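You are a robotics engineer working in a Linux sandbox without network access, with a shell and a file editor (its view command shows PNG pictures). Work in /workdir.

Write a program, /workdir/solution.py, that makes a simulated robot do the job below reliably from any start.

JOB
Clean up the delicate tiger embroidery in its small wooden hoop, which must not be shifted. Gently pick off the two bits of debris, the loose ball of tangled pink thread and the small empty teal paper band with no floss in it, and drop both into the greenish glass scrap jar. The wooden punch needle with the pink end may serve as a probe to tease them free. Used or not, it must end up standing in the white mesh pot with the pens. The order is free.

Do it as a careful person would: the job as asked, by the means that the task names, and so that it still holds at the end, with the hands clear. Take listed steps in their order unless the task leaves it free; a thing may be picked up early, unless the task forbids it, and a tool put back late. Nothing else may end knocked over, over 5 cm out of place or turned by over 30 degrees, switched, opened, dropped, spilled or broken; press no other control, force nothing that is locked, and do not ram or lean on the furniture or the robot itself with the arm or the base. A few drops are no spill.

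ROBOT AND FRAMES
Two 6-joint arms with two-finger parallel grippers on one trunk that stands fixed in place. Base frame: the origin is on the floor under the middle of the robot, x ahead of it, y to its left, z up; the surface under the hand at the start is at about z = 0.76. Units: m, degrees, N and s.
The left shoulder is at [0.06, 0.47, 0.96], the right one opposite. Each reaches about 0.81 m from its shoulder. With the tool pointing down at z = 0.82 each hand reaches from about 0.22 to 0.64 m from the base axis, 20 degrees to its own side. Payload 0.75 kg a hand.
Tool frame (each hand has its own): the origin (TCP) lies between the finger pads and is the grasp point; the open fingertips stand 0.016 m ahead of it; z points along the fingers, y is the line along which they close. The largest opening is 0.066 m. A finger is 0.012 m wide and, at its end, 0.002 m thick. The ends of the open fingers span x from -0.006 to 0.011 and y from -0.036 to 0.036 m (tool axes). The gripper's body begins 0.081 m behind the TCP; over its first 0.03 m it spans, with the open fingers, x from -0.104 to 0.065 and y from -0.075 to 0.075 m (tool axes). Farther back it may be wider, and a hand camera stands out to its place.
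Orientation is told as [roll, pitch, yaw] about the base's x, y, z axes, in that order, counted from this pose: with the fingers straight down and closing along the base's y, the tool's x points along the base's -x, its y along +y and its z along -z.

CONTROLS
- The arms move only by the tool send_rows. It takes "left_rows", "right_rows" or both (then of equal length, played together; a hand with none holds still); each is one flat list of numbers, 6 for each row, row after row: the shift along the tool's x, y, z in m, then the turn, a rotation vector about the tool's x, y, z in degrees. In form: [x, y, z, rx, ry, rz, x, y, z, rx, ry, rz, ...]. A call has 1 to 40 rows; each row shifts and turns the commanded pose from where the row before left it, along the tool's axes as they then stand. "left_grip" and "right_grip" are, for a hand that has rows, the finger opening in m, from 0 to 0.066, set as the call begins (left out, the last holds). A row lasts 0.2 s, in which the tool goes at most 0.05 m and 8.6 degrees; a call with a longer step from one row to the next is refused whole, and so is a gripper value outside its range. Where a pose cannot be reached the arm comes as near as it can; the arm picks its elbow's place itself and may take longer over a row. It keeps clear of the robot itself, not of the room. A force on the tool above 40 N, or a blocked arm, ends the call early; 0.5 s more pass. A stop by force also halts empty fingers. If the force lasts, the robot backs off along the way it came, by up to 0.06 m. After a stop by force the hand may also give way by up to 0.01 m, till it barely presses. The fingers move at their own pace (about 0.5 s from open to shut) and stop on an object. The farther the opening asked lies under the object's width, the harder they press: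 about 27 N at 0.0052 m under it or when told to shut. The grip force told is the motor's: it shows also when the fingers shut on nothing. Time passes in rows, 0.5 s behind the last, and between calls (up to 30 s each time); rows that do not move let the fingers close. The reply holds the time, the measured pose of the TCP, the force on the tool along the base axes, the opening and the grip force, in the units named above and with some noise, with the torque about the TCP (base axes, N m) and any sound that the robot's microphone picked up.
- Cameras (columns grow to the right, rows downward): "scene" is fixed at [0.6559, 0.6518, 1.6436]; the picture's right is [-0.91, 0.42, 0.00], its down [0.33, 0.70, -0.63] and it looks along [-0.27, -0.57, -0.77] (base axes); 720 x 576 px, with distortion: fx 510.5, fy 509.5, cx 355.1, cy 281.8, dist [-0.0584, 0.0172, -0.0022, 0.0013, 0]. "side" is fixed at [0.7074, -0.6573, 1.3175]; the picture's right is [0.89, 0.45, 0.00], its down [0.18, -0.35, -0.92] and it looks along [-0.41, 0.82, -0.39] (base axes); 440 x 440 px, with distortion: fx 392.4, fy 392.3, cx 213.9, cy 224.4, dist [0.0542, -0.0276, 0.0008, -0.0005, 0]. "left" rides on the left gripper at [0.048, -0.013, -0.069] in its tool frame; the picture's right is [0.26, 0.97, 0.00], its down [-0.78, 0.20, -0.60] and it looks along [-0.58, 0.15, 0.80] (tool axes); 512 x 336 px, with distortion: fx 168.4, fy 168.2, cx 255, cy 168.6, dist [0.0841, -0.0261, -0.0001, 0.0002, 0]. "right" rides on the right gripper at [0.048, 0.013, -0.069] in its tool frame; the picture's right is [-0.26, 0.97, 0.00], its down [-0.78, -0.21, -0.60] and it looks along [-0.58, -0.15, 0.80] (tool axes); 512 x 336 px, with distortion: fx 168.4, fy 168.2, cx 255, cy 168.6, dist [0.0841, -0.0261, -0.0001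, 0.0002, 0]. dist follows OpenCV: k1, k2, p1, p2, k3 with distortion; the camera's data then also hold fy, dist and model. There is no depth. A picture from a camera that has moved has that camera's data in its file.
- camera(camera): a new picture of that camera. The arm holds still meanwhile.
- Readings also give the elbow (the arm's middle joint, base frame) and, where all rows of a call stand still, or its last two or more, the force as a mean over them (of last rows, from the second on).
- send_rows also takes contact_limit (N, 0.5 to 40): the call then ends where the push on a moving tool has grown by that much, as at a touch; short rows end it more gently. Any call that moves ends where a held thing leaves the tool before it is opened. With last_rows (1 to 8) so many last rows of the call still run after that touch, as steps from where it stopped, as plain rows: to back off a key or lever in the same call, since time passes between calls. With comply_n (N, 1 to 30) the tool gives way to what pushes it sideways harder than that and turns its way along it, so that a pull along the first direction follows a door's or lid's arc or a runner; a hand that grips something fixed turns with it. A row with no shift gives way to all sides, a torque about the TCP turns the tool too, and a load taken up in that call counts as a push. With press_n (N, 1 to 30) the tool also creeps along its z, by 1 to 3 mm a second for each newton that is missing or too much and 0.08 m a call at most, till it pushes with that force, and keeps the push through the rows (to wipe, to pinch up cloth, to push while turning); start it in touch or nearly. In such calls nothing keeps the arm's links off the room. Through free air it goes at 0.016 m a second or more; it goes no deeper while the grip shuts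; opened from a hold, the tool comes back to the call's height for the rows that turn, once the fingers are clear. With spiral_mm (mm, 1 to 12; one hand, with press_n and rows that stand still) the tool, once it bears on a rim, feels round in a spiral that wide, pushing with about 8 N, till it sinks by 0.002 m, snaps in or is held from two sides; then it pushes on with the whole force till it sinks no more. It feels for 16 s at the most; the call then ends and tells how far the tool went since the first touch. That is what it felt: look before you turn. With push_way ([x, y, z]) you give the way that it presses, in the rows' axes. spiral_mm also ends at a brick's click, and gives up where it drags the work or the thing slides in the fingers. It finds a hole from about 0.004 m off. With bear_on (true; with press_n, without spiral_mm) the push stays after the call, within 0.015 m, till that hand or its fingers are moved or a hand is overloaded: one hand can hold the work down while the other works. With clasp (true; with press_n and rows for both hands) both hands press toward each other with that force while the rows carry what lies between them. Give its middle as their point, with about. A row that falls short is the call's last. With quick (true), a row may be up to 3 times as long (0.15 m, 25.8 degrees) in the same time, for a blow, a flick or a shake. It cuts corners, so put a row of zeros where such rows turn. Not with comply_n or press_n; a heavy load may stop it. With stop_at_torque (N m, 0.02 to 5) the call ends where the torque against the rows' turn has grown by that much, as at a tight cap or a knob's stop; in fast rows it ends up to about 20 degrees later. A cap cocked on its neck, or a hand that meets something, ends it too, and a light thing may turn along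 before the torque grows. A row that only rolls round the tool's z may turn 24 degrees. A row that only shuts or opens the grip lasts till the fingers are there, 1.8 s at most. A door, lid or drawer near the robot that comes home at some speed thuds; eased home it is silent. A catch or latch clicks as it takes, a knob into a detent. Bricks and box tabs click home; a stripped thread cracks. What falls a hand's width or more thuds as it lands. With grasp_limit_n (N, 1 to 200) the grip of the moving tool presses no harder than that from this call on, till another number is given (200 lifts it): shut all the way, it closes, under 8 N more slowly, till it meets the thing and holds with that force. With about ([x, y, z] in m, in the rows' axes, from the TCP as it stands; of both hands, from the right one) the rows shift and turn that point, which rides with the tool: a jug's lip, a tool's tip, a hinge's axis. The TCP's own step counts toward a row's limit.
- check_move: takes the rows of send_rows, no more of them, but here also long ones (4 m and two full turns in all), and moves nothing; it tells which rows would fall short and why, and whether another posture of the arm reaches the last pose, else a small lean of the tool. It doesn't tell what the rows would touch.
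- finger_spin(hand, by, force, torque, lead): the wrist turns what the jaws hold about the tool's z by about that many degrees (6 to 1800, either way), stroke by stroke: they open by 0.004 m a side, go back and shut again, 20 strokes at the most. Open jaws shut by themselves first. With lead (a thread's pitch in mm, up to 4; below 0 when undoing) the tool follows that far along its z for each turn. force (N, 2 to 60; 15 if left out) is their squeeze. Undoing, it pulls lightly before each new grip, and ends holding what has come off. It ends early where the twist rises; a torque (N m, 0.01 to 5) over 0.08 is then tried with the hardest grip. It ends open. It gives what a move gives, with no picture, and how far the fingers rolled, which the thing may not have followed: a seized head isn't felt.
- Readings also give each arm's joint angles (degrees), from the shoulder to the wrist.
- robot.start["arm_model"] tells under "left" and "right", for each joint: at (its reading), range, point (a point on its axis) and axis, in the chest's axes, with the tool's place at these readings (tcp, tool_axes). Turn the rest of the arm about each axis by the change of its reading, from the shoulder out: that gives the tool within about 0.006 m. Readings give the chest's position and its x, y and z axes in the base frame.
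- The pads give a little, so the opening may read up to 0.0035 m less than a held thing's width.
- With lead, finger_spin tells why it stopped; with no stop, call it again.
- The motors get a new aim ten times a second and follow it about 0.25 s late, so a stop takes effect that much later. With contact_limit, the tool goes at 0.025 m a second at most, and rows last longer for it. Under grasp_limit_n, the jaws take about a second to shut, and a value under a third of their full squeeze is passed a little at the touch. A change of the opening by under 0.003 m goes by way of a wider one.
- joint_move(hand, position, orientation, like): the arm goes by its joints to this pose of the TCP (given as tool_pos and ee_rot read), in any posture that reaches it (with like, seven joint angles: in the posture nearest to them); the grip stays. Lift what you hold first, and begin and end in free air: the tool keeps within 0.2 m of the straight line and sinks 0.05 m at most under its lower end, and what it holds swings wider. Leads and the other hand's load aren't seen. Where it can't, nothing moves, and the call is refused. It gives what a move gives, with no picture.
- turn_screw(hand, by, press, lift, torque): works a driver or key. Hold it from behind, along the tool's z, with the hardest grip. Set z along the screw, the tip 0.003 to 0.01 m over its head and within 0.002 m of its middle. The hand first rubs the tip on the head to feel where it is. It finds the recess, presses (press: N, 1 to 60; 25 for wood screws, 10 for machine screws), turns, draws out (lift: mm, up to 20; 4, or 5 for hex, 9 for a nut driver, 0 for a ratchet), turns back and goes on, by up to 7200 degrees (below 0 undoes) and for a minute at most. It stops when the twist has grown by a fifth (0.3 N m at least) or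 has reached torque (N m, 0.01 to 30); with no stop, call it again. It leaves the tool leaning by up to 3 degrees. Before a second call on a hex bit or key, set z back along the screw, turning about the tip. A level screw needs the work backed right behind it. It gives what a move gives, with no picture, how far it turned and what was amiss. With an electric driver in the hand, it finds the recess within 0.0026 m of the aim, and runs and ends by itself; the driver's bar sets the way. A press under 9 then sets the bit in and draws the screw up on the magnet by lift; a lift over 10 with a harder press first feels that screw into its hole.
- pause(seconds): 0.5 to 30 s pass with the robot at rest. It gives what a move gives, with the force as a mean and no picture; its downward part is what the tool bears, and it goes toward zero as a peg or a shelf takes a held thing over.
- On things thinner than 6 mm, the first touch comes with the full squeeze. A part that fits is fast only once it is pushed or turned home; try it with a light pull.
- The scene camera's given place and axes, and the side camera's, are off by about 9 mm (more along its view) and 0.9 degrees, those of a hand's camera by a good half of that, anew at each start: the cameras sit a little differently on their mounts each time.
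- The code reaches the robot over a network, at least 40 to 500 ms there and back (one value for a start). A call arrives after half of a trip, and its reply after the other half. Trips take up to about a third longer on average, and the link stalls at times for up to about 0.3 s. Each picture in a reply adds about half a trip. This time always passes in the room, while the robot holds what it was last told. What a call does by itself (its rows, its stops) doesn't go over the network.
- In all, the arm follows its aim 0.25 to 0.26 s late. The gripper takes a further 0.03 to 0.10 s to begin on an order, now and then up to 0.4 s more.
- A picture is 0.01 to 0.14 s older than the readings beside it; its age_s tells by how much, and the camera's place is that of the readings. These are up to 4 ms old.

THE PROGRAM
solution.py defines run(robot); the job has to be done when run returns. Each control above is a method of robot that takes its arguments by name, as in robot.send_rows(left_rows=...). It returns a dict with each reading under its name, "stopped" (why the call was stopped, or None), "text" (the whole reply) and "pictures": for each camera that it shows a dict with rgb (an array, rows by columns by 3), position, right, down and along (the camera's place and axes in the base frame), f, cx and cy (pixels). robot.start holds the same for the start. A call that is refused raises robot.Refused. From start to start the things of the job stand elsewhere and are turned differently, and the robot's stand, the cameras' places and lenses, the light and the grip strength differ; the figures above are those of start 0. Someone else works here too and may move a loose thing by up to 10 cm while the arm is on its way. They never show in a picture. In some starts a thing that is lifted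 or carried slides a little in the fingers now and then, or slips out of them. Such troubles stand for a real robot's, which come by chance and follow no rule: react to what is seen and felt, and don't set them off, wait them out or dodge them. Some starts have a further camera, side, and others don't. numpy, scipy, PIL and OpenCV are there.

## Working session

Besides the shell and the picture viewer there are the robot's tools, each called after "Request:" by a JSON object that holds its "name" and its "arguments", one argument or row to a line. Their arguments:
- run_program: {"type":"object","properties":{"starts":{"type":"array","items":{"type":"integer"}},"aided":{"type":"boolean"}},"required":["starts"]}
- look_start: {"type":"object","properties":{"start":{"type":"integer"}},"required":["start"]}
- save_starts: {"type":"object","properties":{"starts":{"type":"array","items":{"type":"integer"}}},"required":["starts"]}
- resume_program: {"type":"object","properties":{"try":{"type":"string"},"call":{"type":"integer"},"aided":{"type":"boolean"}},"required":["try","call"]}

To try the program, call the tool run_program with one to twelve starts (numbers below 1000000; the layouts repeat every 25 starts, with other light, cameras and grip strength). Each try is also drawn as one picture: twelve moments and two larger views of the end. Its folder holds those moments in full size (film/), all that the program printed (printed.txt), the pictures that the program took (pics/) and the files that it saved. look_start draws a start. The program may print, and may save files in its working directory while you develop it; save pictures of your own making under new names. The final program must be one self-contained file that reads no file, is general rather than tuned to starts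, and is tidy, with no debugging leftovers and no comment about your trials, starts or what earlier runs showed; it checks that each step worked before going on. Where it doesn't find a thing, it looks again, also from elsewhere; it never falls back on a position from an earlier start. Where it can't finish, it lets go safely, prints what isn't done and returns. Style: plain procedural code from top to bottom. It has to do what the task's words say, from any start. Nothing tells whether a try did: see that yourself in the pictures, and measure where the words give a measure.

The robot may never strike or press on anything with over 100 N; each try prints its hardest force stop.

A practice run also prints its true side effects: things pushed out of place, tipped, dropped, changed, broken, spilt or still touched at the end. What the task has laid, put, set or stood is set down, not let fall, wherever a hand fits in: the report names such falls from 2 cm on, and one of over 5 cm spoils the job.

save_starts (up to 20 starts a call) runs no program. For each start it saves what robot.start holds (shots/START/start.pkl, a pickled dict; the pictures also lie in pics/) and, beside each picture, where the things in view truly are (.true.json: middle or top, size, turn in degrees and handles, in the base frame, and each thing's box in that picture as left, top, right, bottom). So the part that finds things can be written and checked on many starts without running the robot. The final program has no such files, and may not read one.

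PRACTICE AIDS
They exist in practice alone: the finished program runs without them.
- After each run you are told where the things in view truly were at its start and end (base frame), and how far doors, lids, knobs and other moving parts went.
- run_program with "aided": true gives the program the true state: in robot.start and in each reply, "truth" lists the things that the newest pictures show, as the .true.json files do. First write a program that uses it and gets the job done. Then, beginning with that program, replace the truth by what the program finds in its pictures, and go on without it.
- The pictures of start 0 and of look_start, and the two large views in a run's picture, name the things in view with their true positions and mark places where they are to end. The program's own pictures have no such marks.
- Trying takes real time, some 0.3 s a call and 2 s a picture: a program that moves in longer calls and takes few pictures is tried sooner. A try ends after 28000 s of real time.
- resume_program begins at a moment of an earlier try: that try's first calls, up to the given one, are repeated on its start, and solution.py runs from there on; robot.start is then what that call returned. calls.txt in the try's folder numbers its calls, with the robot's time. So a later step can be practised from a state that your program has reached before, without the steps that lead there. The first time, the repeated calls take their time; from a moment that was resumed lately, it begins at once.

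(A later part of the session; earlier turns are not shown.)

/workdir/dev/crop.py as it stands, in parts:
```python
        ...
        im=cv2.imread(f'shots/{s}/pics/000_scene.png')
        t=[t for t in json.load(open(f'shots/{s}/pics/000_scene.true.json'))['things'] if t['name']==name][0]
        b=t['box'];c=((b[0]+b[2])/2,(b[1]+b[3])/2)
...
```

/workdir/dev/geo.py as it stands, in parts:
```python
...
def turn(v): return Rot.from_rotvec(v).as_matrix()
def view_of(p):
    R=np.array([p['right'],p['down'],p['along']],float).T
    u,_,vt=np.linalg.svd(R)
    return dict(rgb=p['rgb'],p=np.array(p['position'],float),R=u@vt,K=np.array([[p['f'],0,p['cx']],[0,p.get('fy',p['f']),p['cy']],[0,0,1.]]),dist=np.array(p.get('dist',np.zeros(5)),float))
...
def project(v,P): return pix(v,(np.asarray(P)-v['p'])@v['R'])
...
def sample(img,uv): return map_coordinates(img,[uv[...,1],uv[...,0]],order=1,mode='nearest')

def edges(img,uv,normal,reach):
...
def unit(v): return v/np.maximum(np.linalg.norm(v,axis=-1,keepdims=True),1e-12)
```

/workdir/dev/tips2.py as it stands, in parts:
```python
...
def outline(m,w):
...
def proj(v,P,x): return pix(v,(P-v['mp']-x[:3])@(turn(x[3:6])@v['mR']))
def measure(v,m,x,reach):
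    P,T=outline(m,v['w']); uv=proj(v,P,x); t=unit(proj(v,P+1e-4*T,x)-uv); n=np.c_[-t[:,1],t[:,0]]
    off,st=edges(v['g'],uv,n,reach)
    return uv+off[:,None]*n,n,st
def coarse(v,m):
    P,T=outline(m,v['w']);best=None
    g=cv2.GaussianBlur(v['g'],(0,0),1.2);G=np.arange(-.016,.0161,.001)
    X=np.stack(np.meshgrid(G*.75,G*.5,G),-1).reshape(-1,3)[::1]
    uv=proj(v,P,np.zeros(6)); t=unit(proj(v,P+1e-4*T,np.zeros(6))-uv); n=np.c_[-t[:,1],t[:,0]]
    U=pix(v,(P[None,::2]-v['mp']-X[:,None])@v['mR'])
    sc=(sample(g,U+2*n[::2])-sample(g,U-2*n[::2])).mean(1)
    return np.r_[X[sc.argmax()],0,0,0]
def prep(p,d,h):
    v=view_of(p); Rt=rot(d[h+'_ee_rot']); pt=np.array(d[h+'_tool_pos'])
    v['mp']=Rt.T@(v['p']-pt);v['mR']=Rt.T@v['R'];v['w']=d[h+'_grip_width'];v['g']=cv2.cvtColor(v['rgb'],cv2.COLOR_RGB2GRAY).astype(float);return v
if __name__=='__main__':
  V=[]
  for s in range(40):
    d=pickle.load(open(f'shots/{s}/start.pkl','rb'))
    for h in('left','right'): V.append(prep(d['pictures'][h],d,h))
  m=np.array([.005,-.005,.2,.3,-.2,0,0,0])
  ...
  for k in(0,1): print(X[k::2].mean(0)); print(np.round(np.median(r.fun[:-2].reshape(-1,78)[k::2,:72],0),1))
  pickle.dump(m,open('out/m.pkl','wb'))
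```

```bash
cd /workdir; cat > dev/hoop1.py <<'E'
import sys; sys.path.insert(0,'dev')
from tips2 import *
m=pickle.load(open('out/m.pkl','rb'))
def calib(vs,free=False):
    x=coarse(vs[0],m);mm=m.copy()
    for reach in(4,2,2):
        M=[measure(v,mm,x,reach) for v in vs]
        def f(z):
            mm=m.copy();mm[6:]=z[6]
            return np.concatenate([((proj(v,outline(mm,v['w'])[0],z[:6])-q[0])*q[1]).sum(1)*(q[2]>8) for v,q in zip(vs,M)]+[z[:3]/.005*.3,z[3:6]/.006*.3,z[6:]*(1 if free else 1e5)])
        r=least_squares(f,np.r_[x,0],loss='soft_l1',f_scale=.3,x_scale='jac');x=r.x[:6];mm[6:]=r.x[6]
    return r.x,np.median(abs(r.fun))
A=np.linspace(0,2*np.pi,120,endpoint=False)
def circ(x,r,da=0): return x[:3]+(r*np.c_[np.cos(A+da),np.sin(A+da),0*A])@turn(np.r_[x[3:5],0]).T
def wood(v):
    f=v['rgb'].astype(float); return (f[...,0]-f[...,2])/(f[...,0]+f[...,2]+20)
def fit_hoop(v,c0,r=.048,tilt=.1,fixz=False):
    w=cv2.GaussianBlur(wood(v),(0,0),.7);G=np.arange(-.04,.04,.002)
    C=np.stack(np.meshgrid(G,G,[0] if fixz else [-.02,-.01,0,.01,.02]),-1).reshape(-1,3)+c0
    ring=lambda rr:sample(w,project(v,C[:,None]+circ(np.zeros(5),rr)[None,::3]))
    sc=np.clip(ring(.051)-ring(.043),-.1,.2).mean(1);x=np.r_[C[sc.argmax()],0,0];x0=x.copy()
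    img=-v['rgb'][...,2].astype(float)
    fin=cv2.erode(cv2.cvtColor(v['rgb'],cv2.COLOR_RGB2GRAY),np.ones((1,1)));fin=cv2.dilate(cv2.morphologyEx((fin<60).astype(np.uint8),cv2.MORPH_OPEN,np.ones((5,5))),np.ones((9,9))).astype(float)
    for reach in(6,4,3,2,1.5):
        uv=project(v,circ(x,r));n=unit(project(v,circ(x,r*1.01))-uv);t=unit(project(v,circ(x,r,.01))-uv);n=unit(n-(n*t).sum(1,keepdims=True)*t)
        off,st=edges(img,uv,n,reach);q=uv+off[:,None]*n;ok=(st>10)&(sample(fin,q)<.1)
        f=lambda z:np.r_[((project(v,circ(z,r))-q)*n).sum(1)*ok,z[3:5]/tilt*.3]
        res=least_squares(f,x,loss='cauchy',f_scale=.3,x_scale='jac');x=res.x
    return x,ok.sum(),np.median(abs(res.fun[:-2][ok]))
if __name__=='__main__':
    L=pickle.load(open('runs/004_start0/log.pkl','rb'))
    V={t:prep(r['pictures']['left'],l,'left') for t,r,l in L if 'left' in r['pictures']}
    for t in 'abcdg': print(t,np.round(calib([V[t]])[0],4),V[t]['mp'].round(4))
    print(calib([V['d'],V['e']],True))
    x=calib([V[t] for t in 'abc'])[0]
    for t,v in V.items():
        Rt=v['R']@v['mR'].T; v['p']=v['p']+Rt@x[:3]; v['R']=Rt@turn(x[3:6])@v['mR']
        h,n,e=fit_hoop(v,[.66,.35,.772]);print(t,h[:3].round(4),np.degrees(h[3:]).round(2),n,round(e,2))
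    O=[]
    for s in range(40):
        d=pickle.load(open(f'shots/{s}/start.pkl','rb'));v=view_of(d['pictures']['scene'])
        c=[t for t in json.load(open(f'shots/{s}/pics/000_scene.true.json'))['things'] if 'tiger' in t['name']][0]['centre']
        h,n,e=fit_hoop(v,[c[0],c[1],.772],tilt=.01,fixz=True);O.append(np.r_[h[:3]-[c[0],c[1],.772],np.linalg.norm(h[:3]-v['p'])/np.linalg.norm([c[0],c[1],.772]-v['p']),n,e])
    O=np.array(O);print(np.median(O,0),O.std(0))
E
time python3 dev/hoop1.py
```

```text
a [ 0.0041  0.001  -0.0034  0.0013 -0.0028 -0.0052 -0.    ] [ 0.0472 -0.0136 -0.0686]
b [ 0.004   0.001  -0.0033  0.0034 -0.001  -0.0047 -0.    ] [ 0.0474 -0.0134 -0.0688]
c [ 0.0035  0.0011 -0.0036  0.0035 -0.001  -0.0034 -0.    ] [ 0.0477 -0.0134 -0.0686]
d [ 0.0039  0.0015 -0.0037  0.007  -0.0041 -0.0012 -0.    ] [ 0.0477 -0.0132 -0.0686]
g [ 0.0032  0.0009 -0.0028  0.0006 -0.0021 -0.0039 -0.    ] [ 0.048  -0.0135 -0.0692]
(array([ 0.00419626,  0.00203228, -0.00432574,  0.01211779, -0.00388369,
        0.00149777,  0.00014958]), np.float64(0.15258663054958824))
a [0.6573 0.3385 0.7838] [-1.95 -1.31] 120 0.09
b [0.6569 0.3447 0.7808] [-1.28 -1.57] 120 0.08
c [0.6575 0.348  0.7784] [-1.17 -1.6 ] 120 0.09
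d [0.657  0.3489 0.7775] [-1.29 -1.39] 102 0.08
e [0.6571 0.349  0.7775] [-1.06 -1.44] 90 0.1
f [0.6571 0.3491 0.7775] [-1.04 -1.52] 83 0.11
g [0.6579 0.3436 0.7819] [-1.36 -1.72] 120 0.08
[-1.18092240e-03 -1.63864133e-02  3.25984575e-02  9.59862932e-01
  1.20000000e+02  1.18644158e-01] [0.01600115 0.02781773 0.00978881 0.00941665 3.38045855 0.01981677]
real	0m7.509s
user	0m6.194s
sys	0m1.425s
```

```bash
cd /workdir; cat > solution.py <<'E'
import numpy as np, pickle, time
from scipy.spatial.transform import Rotation as Rot
np.set_printoptions(suppress=True,linewidth=200)
R0=np.diag([-1.,1,-1])
def rot(e): return Rot.from_euler('xyz',e,degrees=True).as_matrix()@R0
def run(robot):
    st=robot.start
    cmd={h:[np.array(st[h+'_tool_pos']),rot(st[h+'_ee_rot'])] for h in('left','right')}
    def go(h,p,e,step=0.03,quiet=False,**kw):
        p=np.array(p,float);R=rot(e);p0,Ra=cmd[h]
        rv=Rot.from_matrix(Ra.T@R).as_rotvec(degrees=True)
        n=int(max(1,np.ceil(np.linalg.norm(p-p0)/step),np.ceil(np.linalg.norm(rv)/6)))
        rows=[];Rc=Ra.copy()
        for i in range(n):
            rows+=list(Rc.T@(p-p0)/n)+list(rv/n); Rc=Rc@Rot.from_rotvec(rv/n,degrees=True).as_matrix()
        kw[h+'_rows']=[float(x) for x in rows]
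        r=robot.send_rows(**kw); cmd[h]=[p,R]
        if not quiet: print((p*1e3).round(0),(r[h+'_tool_pos']-p).round(4)*1e3,(r[h+'_ee_rot']-np.array(e)).round(1),np.round(r[h+'_ft_force']),r['stopped'] or '')
        return r
    e=[0,-15,0]
    go('left',[0.6,0.55,1.0],e);p=np.array([0.6,0.55,0.85]);go('left',p,e)
    for d in [(0,0,0),(0,0,-3),(0,0,-3),(0,3,0),(0,3,0),(0,3,0),(0,-3,0),(0,-3,0),(0,-3,0),(0,-3,0),(3,0,0),(3,0,0),(-3,0,0),(-3,0,0),(-3,0,0),(0,0,5),(0,0,5),(0,0,5),(0,0,5),(0,0,5),(0,0,0),(0,0,0)]:
        p=p+np.array(d)/1e3;go('left',p,e)
    r=robot.pause(seconds=5);print(r['left_tool_pos']-p)
    p[2]=0.79;go('left',p,e)
    for i in range(9):
        p=p+[0,0,-.003];go('left',p,e)
    p[2]=0.95;go('left',p,e)
E
```

```text
(no output)
```

Request:
{"name": "run_program", "arguments": {
  "starts": [1,2]
}}

```text
start 1: the program ran to its end; ended at 37 s after 36 calls; force stops 0; side effects: none; picture: runs/005_start1/film.png
truly, at the start (base frame, m): thread tangle middle [0.654, 0.37, 0.781], turned 67.0 degrees; scrap jar middle [0.275, 0.168, 0.803], turned 87.0 degrees; empty skein band middle [0.646, 0.329, 0.775], turned -90.0 degrees; punch needle middle [0.414, 0.02, 0.769], turned -90.0 degrees; pen pot middle [0.35, -0.1, 0.809], turned -90.0 degrees; tiger embroidery hoop middle [0.664, 0.351, 0.767], turned -90.0 degrees; pen middle [0.343, -0.09, 0.823], turned 71.0 degrees; pen middle [0.35, -0.107, 0.823], turned -109.0 degrees; thread tangle middle [0.26, 0.16, 0.772], turned 87.0 degrees; thread tangle middle [0.276, 0.185, 0.772], turned 87.0 degrees; floss cone middle [0.565, -0.22, 0.824], turned -90.0 degrees; practice hoop middle [0.59, -0.048, 0.765], turned -70.0 degrees
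truly, at the end (base frame, m): thread tangle middle [0.654, 0.37, 0.781], turned 67.0 degrees; scrap jar middle [0.275, 0.168, 0.803], turned 87.0 degrees; empty skein band middle [0.646, 0.329, 0.775], turned -90.0 degrees; punch needle middle [0.414, 0.02, 0.769], turned -90.0 degrees; pen pot middle [0.35, -0.1, 0.809], turned -90.0 degrees; tiger embroidery hoop middle [0.664, 0.351, 0.767], turned -90.0 degrees; butter floss skein middle [0.692, 0.504, 0.766], turned -90.0 degrees; parked thread middle [0.645, 0.398, 0.773]; linen cloth middle [0.636, 0.384, 0.764]; rust floss skein middle [0.776, 0.491, 0.764], turned -90.0 degrees; navy floss skein middle [0.785, 0.503, 0.767], turned -90.0 degrees; floss skein middle [0.788, 0.459, 0.768], turned -90.0 degrees; pen middle [0.343, -0.09, 0.823], turned 71.0 degrees; hoop thumb screw middle [0.721, 0.375, 0.769], turned to -0.0 degrees (shut -360.0, open 360.0); short floss hank middle [0.758, 0.413, 0.765], turned -90.0 degrees; pen middle [0.35, -0.107, 0.823], turned -109.0 degrees
truly, parts that move: hoop thumb screw turns from -360 (shut) to 360 (open) degrees: -0 at the start, -0 to -0 on the way, -0 at the end
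[ 600.  550. 1000.] [-4.   1.2 -1.5] [ 0.8  0.8 -0.4] [-22.  -3.  -6.] 
[600. 550. 850.] [0.  2.8 4.7] [ 1.1  0.  -0.4] [4. 0. 5.] 
[600. 550. 850.] [0.1 2.9 4.3] [ 1.1  0.  -0.4] [4. 1. 6.] 
[600. 550. 847.] [-0.2  2.7  3.8] [ 1.1  0.  -0.4] [4. 1. 6.] 
[600. 550. 844.] [0.  2.8 4.1] [ 1.1  0.  -0.4] [4. 0. 7.] 
[600. 553. 844.] [-0.7  0.6  1.8] [ 1.1  0.2 -0.5] [-4. -1.  4.] 
[600. 556. 844.] [-1.3  1.4  1.2] [ 1.1  0.3 -0.5] [-4. -2.  3.] 
[600. 559. 844.] [-2.3  1.6 -0.2] [ 1.1  0.4 -0.5] [-14.  -3.   3.] 
[600. 556. 844.] [-2.2  4.7 -0.5] [ 1.   0.4 -0.5] [-16.  -2.   1.] 
[600. 553. 844.] [-1.6  4.5 -0.3] [ 0.9  0.4 -0.4] [-8. -1.  2.] 
[600. 550. 844.] [-0.8  4.2 -0.4] [ 0.9  0.4 -0.4] [3. 2. 4.] 
[600. 547. 844.] [-0.4  3.7 -0.9] [ 0.9  0.4 -0.4] [2. 1. 4.] 
[603. 547. 844.] [-3.2  3.6 -1.2] [ 0.9  0.5 -0.4] [-21.  -2.   1.] 
[606. 547. 844.] [-3.4  3.2 -1.3] [ 0.9  0.4 -0.4] [-21.  -3.   0.] 
[603. 547. 844.] [ 0.1  3.2 -1.5] [ 0.9  0.4 -0.4] [8. 2. 4.] 
[600. 547. 844.] [-1.5  2.4 -6.9] [ 0.9  1.1 -0.4] [13.  2.  1.] 
[597. 547. 844.] [ -2.5   1.8 -11.8] [ 0.8  1.6 -0.4] [16.  3. -1.] 
[597. 547. 849.] [ -3.6   1.7 -17.2] [ 0.7  1.9 -0.4] [10.  0. -6.] 
[597. 547. 854.] [ -5.1   1.3 -21.2] [ 0.6  2.3 -0.4] [16.  2. -8.] 
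[597. 547. 859.] [ -7.3   1.1 -24. ] [ 0.5  2.8 -0.4] [ 3. -0. -9.] 
[597. 547. 864.] [ -8.2   0.7 -25.7] [ 0.5  2.9 -0.4] [ -1.  -0. -10.] 
[597. 547. 869.] [ -7.9   0.6 -24.9] [ 0.5  2.9 -0.4] [-2. -0. -9.] 
[597. 547. 869.] [ -7.6   0.7 -24.4] [ 0.5  2.9 -0.4] [-0.  0. -8.] 
[597. 547. 869.] [ -7.6   0.8 -24. ] [ 0.5  2.8 -0.4] [-0.  1. -8.] 
[-0.0061  0.001  -0.0214]
[597. 547. 790.] [1.2 2.9 3.7] [ 1.1  0.  -0.5] [ 3. -0.  6.] 
[597. 547. 787.] [0.8 2.9 3.4] [ 1.1  0.  -0.5] [4. 0. 6.] 
[597. 547. 784.] [-0.1  2.7  2.8] [ 1.1  0.2 -0.5] [-0.  0.  6.] 
[597. 547. 781.] [0.4 3.1 2.6] [ 1.1  0.1 -0.5] [1. 0. 6.] 
[597. 547. 778.] [0.2 3.  3.8] [ 1.1  0.  -0.5] [5. 0. 5.] 
[597. 547. 775.] [-0.5  2.9  3.6] [ 1.1  0.1 -0.4] [-0.  0.  7.] 
[597. 547. 772.] [0.2 3.  6.4] [ 1.1 -0.1 -0.4] [-1. -1. 10.] 
[597. 547. 769.] [0.3 3.1 9.2] [ 1.1 -0.1 -0.4] [-8. -1. 14.] 
[597. 547. 766.] [ 0.9  3.5 12. ] [ 1.1 -0.3 -0.2] [-11.  -2.  17.] 
[597. 547. 763.] [ 1.6  3.5 15. ] [ 1.1 -0.5 -0.1] [-11.  -2.  20.] 
[597. 547. 950.] [ -3.9   1.  -24.7] [ 0.5  2.8 -0.3] [-1.  1. -8.]

start 2: the program ran to its end; ended at 39 s after 36 calls; force stops 0; side effects: none; picture: runs/005_start2/film.png
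truly, at the start (base frame, m): thread tangle middle [0.654, 0.37, 0.781], turned 67.0 degrees; scrap jar middle [0.427, 0.143, 0.803], turned -27.0 degrees; empty skein band middle [0.646, 0.33, 0.775], turned -90.0 degrees; punch needle middle [0.414, 0.02, 0.769], turned -90.0 degrees; pen pot middle [0.35, -0.1, 0.809], turned -90.0 degrees; tiger embroidery hoop middle [0.664, 0.352, 0.767], turned -90.0 degrees; pen middle [0.343, -0.09, 0.823], turned 71.0 degrees; pen middle [0.35, -0.107, 0.823], turned -109.0 degrees; thread tangle middle [0.426, 0.16, 0.772], turned -27.0 degrees; thread tangle middle [0.442, 0.135, 0.772], turned -27.0 degrees; floss cone middle [0.565, -0.22, 0.824], turned -90.0 degrees; practice hoop middle [0.59, -0.048, 0.765], turned -70.0 degrees; linen cloth middle [0.636, 0.384, 0.764]; parked thread middle [0.645, 0.399, 0.773]
truly, at the end (base frame, m): thread tangle middle [0.654, 0.37, 0.781], turned 67.0 degrees; scrap jar middle [0.427, 0.143, 0.803], turned -27.0 degrees; empty skein band middle [0.646, 0.33, 0.775], turned -90.0 degrees; punch needle middle [0.414, 0.02, 0.769], turned -90.0 degrees; pen pot middle [0.35, -0.1, 0.809], turned -90.0 degrees; tiger embroidery hoop middle [0.664, 0.352, 0.767], turned -90.0 degrees; butter floss skein middle [0.692, 0.504, 0.766], turned -90.0 degrees; parked thread middle [0.645, 0.399, 0.773]; linen cloth middle [0.636, 0.384, 0.764]; pen middle [0.343, -0.09, 0.823], turned 71.0 degrees; pen middle [0.35, -0.107, 0.823], turned -109.0 degrees; rust floss skein middle [0.776, 0.492, 0.764], turned -90.0 degrees; floss skein middle [0.788, 0.46, 0.768], turned -90.0 degrees; navy floss skein middle [0.785, 0.504, 0.767], turned -90.0 degrees; hoop thumb screw middle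 [0.721, 0.376, 0.769], turned to -0.0 degrees (shut -360.0, open 360.0); short floss hank middle [0.758, 0.414, 0.765], turned -90.0 degrees
truly, parts that move: hoop thumb screw turns from -360 (shut) to 360 (open) degrees: -0 at the start, -0 to -0 on the way, -0 at the end
[ 600.  550. 1000.] [-2.5 -1.8 -2.3] [-0.4  0.7  0.2] [-21.  -4.  -6.] 
[600. 550. 850.] [ 1.  -1.2  5.4] [-0.3 -0.1  0.4] [6. 1. 6.] 
[600. 550. 850.] [ 1.1 -1.4  4. ] [-0.3 -0.1  0.4] [4. 2. 6.] 
[600. 550. 847.] [ 0.7 -1.3  4.7] [-0.3 -0.1  0.4] [6. 1. 6.] 
[600. 550. 844.] [ 1.3 -1.3  4.1] [-0.3 -0.1  0.4] [4. 2. 6.] 
[600. 553. 844.] [ 0.8 -3.9  1.7] [-0.4  0.1  0.2] [-6. -2.  3.] 
[600. 556. 844.] [-0.1 -3.7  0.7] [-0.4  0.2  0.2] [-7. -2.  3.] 
[600. 559. 844.] [-0.4 -3.6  0.9] [-0.4  0.2  0.2] [-7. -2.  3.] 
[600. 556. 844.] [-0.4 -0.7  0.7] [-0.4  0.2  0.2] [-3. -0.  4.] 
[600. 553. 844.] [-0.1 -1.6  0.5] [-0.5  0.2  0.3] [1. 2. 4.] 
[600. 550. 844.] [ 0.1 -1.   0.3] [-0.5  0.3  0.3] [2. 1. 4.] 
[600. 547. 844.] [ 0.3 -0.8 -0.5] [-0.5  0.3  0.4] [10.  2.  4.] 
[603. 547. 844.] [-2.8 -1.3 -1.8] [-0.5  0.4  0.4] [-21.  -3.   1.] 
[606. 547. 844.] [-2.7 -0.9 -0.5] [-0.5  0.4  0.4] [-21.  -3.   0.] 
[603. 547. 844.] [ 0.7 -0.9 -0.5] [-0.5  0.3  0.4] [9. 2. 4.] 
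[600. 547. 844.] [-0.1 -1.8 -5.9] [-0.6  0.9  0.4] [12.  2.  1.] 
[597. 547. 844.] [ -1.6  -2.  -11.2] [-0.7  1.4  0.5] [17.  2. -2.] 
[597. 547. 849.] [ -2.7  -2.4 -16.6] [-0.7  1.7  0.4] [10.  2. -5.] 
[597. 547. 854.] [ -4.3  -2.7 -20.9] [-0.8  2.2  0.4] [ 7.  1. -8.] 
[597. 547. 859.] [ -6.3  -3.1 -23.1] [-0.9  2.6  0.4] [-2.  0. -8.] 
[597. 547. 864.] [ -6.9  -3.1 -23.7] [-0.9  2.7  0.4] [-3. -1. -9.] 
[597. 547. 869.] [ -5.8  -3.2 -23.8] [-0.9  2.7  0.3] [-3. -1. -9.] 
[597. 547. 869.] [ -5.3  -3.1 -22.4] [-0.9  2.6  0.3] [-1.  1. -9.] 
[597. 547. 869.] [ -5.1  -3.1 -21.9] [-0.9  2.5  0.3] [ 1.  0. -8.] 
[-0.0043 -0.0026 -0.0196]
[597. 547. 790.] [ 2.6 -1.   4.4] [-0.4 -0.1  0.2] [4. 1. 5.] 
[597. 547. 787.] [ 1.8 -1.3  4.5] [-0.4 -0.2  0.3] [6. 0. 6.] 
[597. 547. 784.] [ 1.1 -1.4  2.8] [-0.4  0.   0.2] [1. 1. 5.] 
[597. 547. 781.] [ 1.4 -1.4  3.5] [-0.4 -0.1  0.2] [2. 0. 4.] 
[597. 547. 778.] [ 1.  -1.4  3.5] [-0.4  0.1  0.2] [-3.  0.  7.] 
[597. 547. 775.] [ 1.4 -1.3  6.3] [-0.4 -0.1  0.4] [-3.  0. 10.] 
[597. 547. 772.] [ 1.9 -1.1  9.3] [-0.5 -0.2  0.7] [-3. -1. 13.] 
[597. 547. 769.] [ 2.3 -0.9 12.1] [-0.5 -0.4  0.8] [-4. -1. 16.] 
[597. 547. 766.] [ 3.  -0.8 14.8] [-0.5 -0.6  1. ] [-2. -0. 20.] 
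[597. 547. 763.] [ 3.4 -0.7 17.7] [-0.5 -0.8  1.1] [-7. -3. 24.] 
[597. 547. 950.] [ -2.6  -3.2 -23.6] [-1.   2.5  0.2] [-2. -1. -8.]
```

```bash
cd /workdir; cat > solution.py <<'E'
import numpy as np, pickle, time
from scipy.spatial.transform import Rotation as Rot
np.set_printoptions(suppress=True,linewidth=200)
R0=np.diag([-1.,1,-1])
def rot(e): return Rot.from_euler('xyz',e,degrees=True).as_matrix()@R0
def unit(v): return v/np.linalg.norm(v)
SH={'left':np.array([.06,.47,.96]),'right':np.array([.06,-.47,.96])}
L1,L2,L3=.3059,.3,.2
LINK=np.array([[0,0,-1],[0,1,0],[1,0,0.]])
def ik(h,p,R):
    w=p-L3*R[:,2]-SH[h];d=min(np.linalg.norm(w),L1+L2-1e-4)
    az=np.arctan2(w[1],w[0]);el=np.arctan2(w[2],np.hypot(*w[:2]))
    up=el+np.arccos((L1**2+d*d-L2**2)/(2*L1*d));bend=np.pi-np.arccos((L1**2+L2**2-d*d)/(2*L1*L2))
    F=Rot.from_euler('ZY',[az,bend-up]).as_matrix()
    return np.degrees(np.r_[az,up,bend,Rot.from_matrix(F.T@R@LINK).as_euler('XYX')])
def fk(h,q):
    q=np.radians(q);U=Rot.from_euler('ZY',[q[0],-q[1]]).as_matrix();F=Rot.from_euler('ZY',[q[0],q[2]-q[1]]).as_matrix()
    R=F@Rot.from_euler('XYX',q[3:]).as_matrix()@LINK.T
    return SH[h]+L1*U[:,0]+L2*F[:,0]+L3*R[:,2],R
def look_pose(h,t,az,el,dist):
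    s=1 if h=='right' else -1
    cam=np.array([.048,.013*s,-.069]);g=unit(np.array([.015,0,.016])-cam)
    az,el=np.radians([az,el]);d=-np.array([np.cos(el)*np.cos(az),np.cos(el)*np.sin(az),np.sin(el)])
    y=np.array([np.sin(az),-np.cos(az),0])
    R=Rot.align_vectors([d,y],[g,[0,1,0]],weights=[100,1])[0].as_matrix()
    return t-dist*d-R@cam,R
def run(robot):
    st=robot.start;log=[];fr=[];last=[st]
    cmd={h:[np.array(st[h+'_tool_pos']),rot(st[h+'_ee_rot'])] for h in('left','right')}
    T={}
    for t in st['truth']:
        if t['name']!='thread tangle' or t['centre'][2]>.776: T[t['name']]=np.array(t['centre'])
    def go(h,p,R,grip=None):
        p=np.array(p,float);p0,Ra=cmd[h];qa,qb=ik(h,p0,Ra),ik(h,p,R)
        n=int(max(2,np.ceil(np.linalg.norm(p-p0)/.025),np.ceil(abs(qb-qa).max()/5)))
        rows=[];pc,Rc=p0,Ra
        for s in np.linspace(0,1,n+1)[1:]:
            pn=p0+s*(p-p0);Rn=fk(h,qa+s*(qb-qa))[1]
            rows.append(list(Rc.T@(pn-pc))+list(Rot.from_matrix(Rc.T@Rn).as_rotvec(degrees=True)));pc,Rc=pn,Rn
        for i in range(0,n,40):
            kw={h+'_rows':[float(x) for x in np.ravel(rows[i:i+40])]}
            if grip is not None: kw[h+'_grip']=grip
            q0=ik(h,np.array(last[0][h+'_tool_pos']),rot(last[0][h+'_ee_rot']))
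            r=robot.send_rows(**kw);last[0]=r
        cmd[h]=[p,R];qm=ik(h,np.array(r[h+'_tool_pos']),rot(r[h+'_ee_rot']))
        fr.append((h,qb,qm,q0,ik(h,p-(p-p0)/n,fk(h,qb-(qb-qa)/n)[1]),r[h+'_joint angles']))
        if r['stopped'] or np.linalg.norm(r[h+'_tool_pos']-p)>.035: print(h,qb.round(),qm.round(),r['stopped'])
    def snap(c,tag): log.append((tag,robot.camera(camera=c),last[0]))
    log.append(('start',st,st))
    H=T['tiger embroidery hoop'];J=T['scrap jar'];N=T['punch needle'];P=T['pen pot']
    go('left',[.45,.4,1.05],rot([0,-15,0]))
    for z in(.95,.85,.82):
        go('left',[H[0]-.015,H[1],z],rot([0,-15,0]));snap('left','hoop')
    go('left',[H[0]-.015,H[1],.97],rot([0,-15,0]),.028)
    go('left',[J[0]+.03,J[1],.97],rot([0,0,0]));snap('left','jar')
    go('left',[J[0],J[1],.915],rot([0,0,0]));snap('left','jar')
    go('left',[J[0],J[1],.885],rot([0,0,0]));snap('left','jar')
    go('left',[J[0],J[1],1.0],rot([0,0,0]),.066)
    go('right',*look_pose('right',P+[0,0,.05],-120,55,.26));snap('right','pot')
    go('right',*look_pose('right',P+[0,0,.05],-90,45,.24));snap('right','pot')
    go('right',*look_pose('right',P+[0,0,.05],-45,45,.24));snap('right','pot')
    go('right',[.3,-.45,1.05],rot([0,0,0]))
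    Rn=rot([15,0,180])
    go('left',[N[0]+.0,N[1]+.05,.99],Rn);snap('left','needle')
    go('left',[N[0]+.03,N[1]+.03,.91],Rn);snap('left','needle');snap('scene','needle')
    if 'side' in st['pictures']: snap('side','needle')
    go('left',[N[0]+.0,N[1]+.05,1.02],Rn)
    go('left',*look_pose('left',P+[0,0,.05],90,45,.26));snap('left','pot')
    rng=np.random.default_rng(int(st['left_tool_pos'][0]*1e4))
    go('left',[.4,.45,1.0],rot([0,0,0]))
    for h,s in(('left',1),('right',-1)):
        for i in range(14):
            a=rng.uniform(-.5,.2)*s;rr=rng.uniform(.3,.58)
            go(h,SH[h]+[rr*np.cos(a),rr*np.sin(a),rng.uniform(.0,.08)],rot([rng.uniform(-20,20),rng.uniform(-45,-5),rng.uniform(-40,40)]))
    pickle.dump((log,fr),open('log.pkl','wb'))
E
```

```text
(no output)
```

Request:
{"name": "run_program", "arguments": {
  "starts": [3,4,17,19,10,13],
  "aided": true
}}

```text
start 3: the program ran to its end; ended at 139 s after 60 calls; force stops 0; side effects: none; picture: runs/006_start3/film.png
truly, at the start (base frame, m): thread tangle middle [0.654, 0.37, 0.781], turned 67.0 degrees; scrap jar middle [0.367, 0.117, 0.803], turned -32.0 degrees; empty skein band middle [0.646, 0.33, 0.775], turned -90.0 degrees; punch needle middle [0.414, 0.02, 0.769], turned -90.0 degrees; pen pot middle [0.35, -0.1, 0.809], turned -90.0 degrees; tiger embroidery hoop middle [0.664, 0.352, 0.767], turned -90.0 degrees; pen middle [0.343, -0.09, 0.823], turned 71.0 degrees; pen middle [0.35, -0.107, 0.823], turned -109.0 degrees; thread tangle middle [0.381, 0.108, 0.772], turned -32.0 degrees; thread tangle middle [0.367, 0.134, 0.772], turned -32.0 degrees; linen cloth middle [0.636, 0.384, 0.764]; practice hoop middle [0.59, -0.048, 0.765], turned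 -70.0 degrees; floss cone middle [0.565, -0.22, 0.824], turned -90.0 degrees; hoop thumb screw middle [0.721, 0.376, 0.769], turned to -0.0 degrees (shut -360.0, open 360.0)
truly, at the end (base frame, m): thread tangle middle [0.654, 0.37, 0.781], turned 67.0 degrees; scrap jar middle [0.367, 0.117, 0.803], turned -32.0 degrees; empty skein band middle [0.646, 0.33, 0.775], turned -90.0 degrees; punch needle middle [0.414, 0.02, 0.769], turned -90.0 degrees; pen pot middle [0.35, -0.1, 0.809], turned -90.0 degrees; tiger embroidery hoop middle [0.664, 0.352, 0.767], turned -90.0 degrees; winder crank middle [0.534, -0.43, 0.823], turned to 0.0 degrees (shut 0.0, open 360.0); winder chuck middle [0.565, -0.33, 0.806], turned to 0.0 degrees (shut 0.0, open 360.0); floss cone middle [0.565, -0.22, 0.824], turned -90.0 degrees; pen middle [0.35, -0.107, 0.823], turned -109.0 degrees; pen middle [0.343, -0.09, 0.823], turned 71.0 degrees; thread tangle middle [0.367, 0.134, 0.772], turned -32.0 degrees; thread tangle middle [0.381, 0.108, 0.772], turned -32.0 degrees; linen cloth middle [0.636, 0.384, 0.764]; empty spool middle [0.665, -0.25, 0.78], turned -90.0 degrees; empty spool middle [0.68, -0.205, 0.78], turned -90.0 degrees
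truly, parts that move: hoop thumb screw turns from -360 (shut) to 360 (open) degrees: -0 at the start, -0 to -0 on the way, -0 at the end; practice hoop screw turns from -360 (shut) to 0 (open) degrees: 0 at the start, 0 to 0 on the way, 0 at the end; winder chuck turns from 0 (shut) to 360 (open) degrees: 0 at the start, 0 to 0 on the way, 0 at the end; winder crank turns from 0 (shut) to 360 (open) degrees: 0 at the start, 0 to 0 on the way, 0 at the end; press ram slides from -1 (shut) to 31 (open) mm: 0 at the start, 0 to 0 on the way, 0 at the end; press lever turns from 0 (shut) to 90 (open) degrees: -0 at the start, -0 to -0 on the way, -0 at the end; die slide slides from 0 (shut) to 80 (open) mm: 0 at the start, 0 to 0 on the way, 0 at the end

start 4: the program ran to its end; ended at 129 s after 60 calls; force stops 0; side effects: none; picture: runs/006_start4/film.png
truly, at the start (base frame, m): thread tangle middle [0.654, 0.37, 0.781], turned 67.0 degrees; scrap jar middle [0.434, 0.245, 0.803], turned 135.0 degrees; empty skein band middle [0.646, 0.329, 0.775], turned -90.0 degrees; punch needle middle [0.414, 0.02, 0.769], turned -90.0 degrees; pen pot middle [0.35, -0.1, 0.809], turned -90.0 degrees; tiger embroidery hoop middle [0.664, 0.351, 0.767], turned -90.0 degrees; pen middle [0.343, -0.09, 0.823], turned 71.0 degrees; pen middle [0.35, -0.107, 0.823], turned -109.0 degrees; thread tangle middle [0.43, 0.228, 0.772], turned 135.0 degrees; thread tangle middle [0.422, 0.257, 0.772], turned 135.0 degrees; practice hoop middle [0.59, -0.048, 0.765], turned -70.0 degrees; floss cone middle [0.565, -0.22, 0.824], turned -90.0 degrees
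truly, at the end (base frame, m): thread tangle middle [0.654, 0.37, 0.781], turned 67.0 degrees; scrap jar middle [0.434, 0.245, 0.803], turned 135.0 degrees; empty skein band middle [0.646, 0.329, 0.775], turned -90.0 degrees; punch needle middle [0.414, 0.02, 0.769], turned -90.0 degrees; pen pot middle [0.35, -0.1, 0.809], turned -90.0 degrees; tiger embroidery hoop middle [0.664, 0.351, 0.767], turned -90.0 degrees; winder crank middle [0.534, -0.43, 0.823], turned to 0.0 degrees (shut 0.0, open 360.0); thread tangle middle [0.422, 0.257, 0.772], turned 135.0 degrees; thread tangle middle [0.43, 0.228, 0.772], turned 135.0 degrees; linen cloth middle [0.636, 0.384, 0.764]; parked thread middle [0.642, 0.395, 0.773]; parked thread middle [0.645, 0.398, 0.773]; winder chuck middle [0.565, -0.33, 0.806], turned to 0.0 degrees (shut 0.0, open 360.0); hoop thumb screw middle [0.721, 0.375, 0.769], turned to -0.0 degrees (shut -360.0, open 360.0); flame floss skein middle [0.756, 0.359, 0.768], turned -90.0 degrees; floss skein middle [0.77, 0.372, 0.768], turned -90.0 degrees
truly, parts that move: hoop thumb screw turns from -360 (shut) to 360 (open) degrees: -0 at the start, -0 to -0 on the way, -0 at the end; winder chuck turns from 0 (shut) to 360 (open) degrees: 0 at the start, 0 to 0 on the way, 0 at the end; winder crank turns from 0 (shut) to 360 (open) degrees: 0 at the start, 0 to 0 on the way, 0 at the end; practice hoop screw turns from -360 (shut) to 0 (open) degrees: 0 at the start, 0 to 0 on the way, 0 at the end; press lever turns from 0 (shut) to 90 (open) degrees: -0 at the start, -0 to -0 on the way, -0 at the end; press ram slides from -1 (shut) to 31 (open) mm: 0 at the start, 0 to 0 on the way, 0 at the end

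start 17: the program ran to its end; ended at 158 s after 60 calls; force stops 0; side effects: none; picture: runs/006_start17/film.png
truly, at the start (base frame, m): thread tangle middle [0.654, 0.32, 0.781], turned 67.0 degrees; scrap jar middle [0.381, 0.154, 0.803], turned -118.0 degrees; empty skein band middle [0.646, 0.28, 0.775], turned -90.0 degrees; punch needle middle [0.414, -0.03, 0.769], turned -90.0 degrees; pen pot middle [0.35, -0.15, 0.809], turned -90.0 degrees; tiger embroidery hoop middle [0.664, 0.302, 0.767], turned -90.0 degrees; pen middle [0.343, -0.14, 0.823], turned 71.0 degrees; pen middle [0.35, -0.157, 0.823], turned -109.0 degrees; thread tangle middle [0.398, 0.155, 0.772], turned -118.0 degrees; thread tangle middle [0.373, 0.139, 0.772], turned -118.0 degrees; practice hoop middle [0.59, -0.098, 0.765], turned -70.0 degrees; floss cone middle [0.565, -0.27, 0.824], turned -90.0 degrees; linen cloth middle [0.636, 0.334, 0.764]
truly, at the end (base frame, m): thread tangle middle [0.654, 0.32, 0.781], turned 67.0 degrees; scrap jar middle [0.381, 0.154, 0.803], turned -118.0 degrees; empty skein band middle [0.646, 0.28, 0.775], turned -90.0 degrees; punch needle middle [0.414, -0.03, 0.769], turned -90.0 degrees; pen pot middle [0.35, -0.15, 0.809], turned -90.0 degrees; tiger embroidery hoop middle [0.664, 0.302, 0.767], turned -90.0 degrees; winder crank middle [0.534, -0.48, 0.823], turned to 0.0 degrees (shut 0.0, open 360.0); winder chuck middle [0.565, -0.38, 0.806], turned to 0.0 degrees (shut 0.0, open 360.0); butter floss skein middle [0.692, 0.454, 0.766], turned -90.0 degrees; press ram middle [0.86, -0.44, 0.874], slid to 0.0 (shut -0.001, open 0.031); press lever middle [0.887, -0.474, 0.984], turned to -0.0 degrees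 (shut 0.0, open 90.0); floss cone middle [0.565, -0.27, 0.824], turned -90.0 degrees; empty spool middle [0.665, -0.3, 0.78], turned -90.0 degrees; linen cloth middle [0.636, 0.334, 0.764]; rust floss skein middle [0.776, 0.442, 0.764], turned -90.0 degrees; navy floss skein middle [0.785, 0.454, 0.767], turned -90.0 degrees
truly, parts that move: hoop thumb screw turns from -360 (shut) to 360 (open) degrees: -0 at the start, -0 to -0 on the way, -0 at the end; practice hoop screw turns from -360 (shut) to 0 (open) degrees: 0 at the start, 0 to 0 on the way, 0 at the end; winder chuck turns from 0 (shut) to 360 (open) degrees: 0 at the start, 0 to 0 on the way, 0 at the end; winder crank turns from 0 (shut) to 360 (open) degrees: 0 at the start, 0 to 0 on the way, 0 at the end; press lever turns from 0 (shut) to 90 (open) degrees: -0 at the start, -0 to -0 on the way, -0 at the end; press ram slides from -1 (shut) to 31 (open) mm: 0 at the start, 0 to 0 on the way, 0 at the end; die slide slides from 0 (shut) to 80 (open) mm: 0 at the start, 0 to 0 on the way, 0 at the end

start 19: the program ran to its end; ended at 161 s after 60 calls; force stops 0; side effects: none; picture: runs/006_start19/film.png
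truly, at the start (base frame, m): thread tangle middle [0.654, 0.37, 0.781], turned 67.0 degrees; scrap jar middle [0.262, 0.146, 0.803], turned 8.0 degrees; empty skein band middle [0.646, 0.33, 0.775], turned -90.0 degrees; punch needle middle [0.414, 0.02, 0.769], turned -90.0 degrees; pen pot middle [0.35, -0.1, 0.809], turned -90.0 degrees; tiger embroidery hoop middle [0.664, 0.352, 0.767], turned -90.0 degrees; pen middle [0.343, -0.09, 0.823], turned 71.0 degrees; pen middle [0.35, -0.107, 0.823], turned -109.0 degrees; thread tangle middle [0.279, 0.148, 0.772], turned 8.0 degrees; thread tangle middle [0.252, 0.159, 0.772], turned 8.0 degrees; practice hoop middle [0.59, -0.048, 0.765], turned -70.0 degrees; floss cone middle [0.565, -0.22, 0.824], turned -90.0 degrees
truly, at the end (base frame, m): thread tangle middle [0.654, 0.37, 0.781], turned 67.0 degrees; scrap jar middle [0.262, 0.146, 0.803], turned 8.0 degrees; empty skein band middle [0.646, 0.33, 0.775], turned -90.0 degrees; punch needle middle [0.414, 0.02, 0.769], turned -90.0 degrees; pen pot middle [0.35, -0.1, 0.809], turned -90.0 degrees; tiger embroidery hoop middle [0.664, 0.352, 0.767], turned -90.0 degrees; winder crank middle [0.534, -0.43, 0.823], turned to 0.0 degrees (shut 0.0, open 360.0); butter floss skein middle [0.692, 0.504, 0.766], turned -90.0 degrees; winder chuck middle [0.565, -0.33, 0.806], turned to 0.0 degrees (shut 0.0, open 360.0); parked thread middle [0.645, 0.399, 0.773]; linen cloth middle [0.636, 0.384, 0.764]; rust floss skein middle [0.776, 0.492, 0.764], turned -90.0 degrees; navy floss skein middle [0.785, 0.504, 0.767], turned -90.0 degrees; floss skein middle [0.788, 0.46, 0.768], turned -90.0 degrees; floss skein middle [0.815, 0.501, 0.765], turned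 -90.0 degrees; linen square middle [0.629, 0.845, 0.773]
truly, parts that move: hoop thumb screw turns from -360 (shut) to 360 (open) degrees: -0 at the start, -0 to -0 on the way, -0 at the end; winder chuck turns from 0 (shut) to 360 (open) degrees: 0 at the start, 0 to 0 on the way, 0 at the end; winder crank turns from 0 (shut) to 360 (open) degrees: 0 at the start, 0 to 0 on the way, 0 at the end; practice hoop screw turns from -360 (shut) to 0 (open) degrees: 0 at the start, 0 to 0 on the way, 0 at the end; press lever turns from 0 (shut) to 90 (open) degrees: -0 at the start, -0 to -0 on the way, -0 at the end; press ram slides from -1 (shut) to 31 (open) mm: 0 at the start, 0 to 0 on the way, 0 at the end

start 10: the program ran to its end; ended at 131 s after 60 calls; force stops 0; side effects: none; picture: runs/006_start10/film.png
truly, at the start (base frame, m): thread tangle middle [0.654, 0.37, 0.781], turned 67.0 degrees; scrap jar middle [0.468, 0.221, 0.803], turned 10.0 degrees; empty skein band middle [0.646, 0.33, 0.775], turned -90.0 degrees; punch needle middle [0.414, 0.02, 0.769], turned -90.0 degrees; pen pot middle [0.35, -0.1, 0.809], turned -90.0 degrees; tiger embroidery hoop middle [0.664, 0.352, 0.767], turned -90.0 degrees; pen middle [0.343, -0.09, 0.823], turned 71.0 degrees; pen middle [0.35, -0.107, 0.823], turned -109.0 degrees; thread tangle middle [0.457, 0.234, 0.772], turned 10.0 degrees; thread tangle middle [0.485, 0.224, 0.772], turned 10.0 degrees; parked thread middle [0.645, 0.399, 0.773]; linen cloth middle [0.636, 0.384, 0.764]; parked thread middle [0.695, 0.331, 0.772]; practice hoop middle [0.59, -0.048, 0.765], turned -70.0 degrees; butter floss skein middle [0.692, 0.504, 0.766], turned -90.0 degrees; hoop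 thumb screw middle [0.721, 0.376, 0.769], turned to -0.0 degrees (shut -360.0, open 360.0)
truly, at the end (base frame, m): thread tangle middle [0.654, 0.37, 0.781], turned 67.0 degrees; scrap jar middle [0.468, 0.221, 0.803], turned 10.0 degrees; empty skein band middle [0.646, 0.33, 0.775], turned -90.0 degrees; punch needle middle [0.414, 0.02, 0.769], turned -90.0 degrees; pen pot middle [0.35, -0.1, 0.809], turned -90.0 degrees; tiger embroidery hoop middle [0.664, 0.352, 0.767], turned -90.0 degrees; winder crank middle [0.534, -0.43, 0.823], turned to 0.0 degrees (shut 0.0, open 360.0); winder chuck middle [0.565, -0.33, 0.806], turned to 0.0 degrees (shut 0.0, open 360.0); thread tangle middle [0.485, 0.224, 0.772], turned 10.0 degrees; thread tangle middle [0.457, 0.234, 0.772], turned 10.0 degrees; floss cone middle [0.565, -0.22, 0.824], turned -90.0 degrees; press lever middle [0.887, -0.424, 0.984], turned to -0.0 degrees (shut 0.0, open 90.0); empty spool middle [0.665, -0.25, 0.78], turned -90.0 degrees; linen cloth middle [0.636, 0.384, 0.764]; press ram middle [0.86, -0.39, 0.874], slid to 0.0 (shut -0.001, open 0.031); parked thread middle [0.645, 0.399, 0.773]
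truly, parts that move: hoop thumb screw turns from -360 (shut) to 360 (open) degrees: -0 at the start, -0 to -0 on the way, -0 at the end; winder chuck turns from 0 (shut) to 360 (open) degrees: 0 at the start, 0 to 0 on the way, 0 at the end; winder crank turns from 0 (shut) to 360 (open) degrees: 0 at the start, 0 to 0 on the way, 0 at the end; practice hoop screw turns from -360 (shut) to 0 (open) degrees: 0 at the start, 0 to 0 on the way, 0 at the end; press ram slides from -1 (shut) to 31 (open) mm: 0 at the start, 0 to 0 on the way, 0 at the end; press lever turns from 0 (shut) to 90 (open) degrees: -0 at the start, -0 to -0 on the way, -0 at the end

start 13: the program ran to its end; ended at 150 s after 60 calls; force stops 0; side effects: none; picture: runs/006_start13/film.png
truly, at the start (base frame, m): thread tangle middle [0.654, 0.37, 0.781], turned 67.0 degrees; scrap jar middle [0.293, 0.147, 0.803], turned -151.0 degrees; empty skein band middle [0.646, 0.33, 0.775], turned -90.0 degrees; punch needle middle [0.414, 0.02, 0.769], turned -90.0 degrees; pen pot middle [0.35, -0.1, 0.809], turned -90.0 degrees; tiger embroidery hoop middle [0.664, 0.352, 0.767], turned -90.0 degrees; pen middle [0.343, -0.09, 0.823], turned 71.0 degrees; pen middle [0.35, -0.107, 0.823], turned -109.0 degrees; thread tangle middle [0.308, 0.138, 0.772], turned -151.0 degrees; thread tangle middle [0.278, 0.139, 0.772], turned -151.0 degrees; practice hoop middle [0.59, -0.048, 0.765], turned -70.0 degrees; floss cone middle [0.565, -0.22, 0.824], turned -90.0 degrees
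truly, at the end (base frame, m): thread tangle middle [0.654, 0.37, 0.781], turned 67.0 degrees; scrap jar middle [0.293, 0.147, 0.803], turned -151.0 degrees; empty skein band middle [0.646, 0.33, 0.775], turned -90.0 degrees; punch needle middle [0.414, 0.02, 0.769], turned -90.0 degrees; pen pot middle [0.35, -0.1, 0.809], turned -90.0 degrees; tiger embroidery hoop middle [0.664, 0.352, 0.767], turned -90.0 degrees; winder crank middle [0.534, -0.43, 0.823], turned to 0.0 degrees (shut 0.0, open 360.0); parked thread middle [0.642, 0.396, 0.773]; winder chuck middle [0.565, -0.33, 0.806], turned to 0.0 degrees (shut 0.0, open 360.0); parked thread middle [0.645, 0.399, 0.773]; linen cloth middle [0.636, 0.384, 0.764]; parked thread middle [0.695, 0.331, 0.772]; parked thread middle [0.694, 0.317, 0.77]; hoop thumb screw middle [0.721, 0.376, 0.769], turned to -0.0 degrees (shut -360.0, open 360.0); flame floss skein middle [0.756, 0.359, 0.768], turned -90.0 degrees; floss skein middle [0.77, 0.372, 0.768], turned -90.0 degrees
truly, parts that move: hoop thumb screw turns from -360 (shut) to 360 (open) degrees: -0 at the start, -0 to -0 on the way, -0 at the end; practice hoop screw turns from -360 (shut) to 0 (open) degrees: 0 at the start, 0 to 0 on the way, 0 at the end; winder chuck turns from 0 (shut) to 360 (open) degrees: 0 at the start, 0 to 0 on the way, 0 at the end; winder crank turns from 0 (shut) to 360 (open) degrees: 0 at the start, 0 to 0 on the way, 0 at the end
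```

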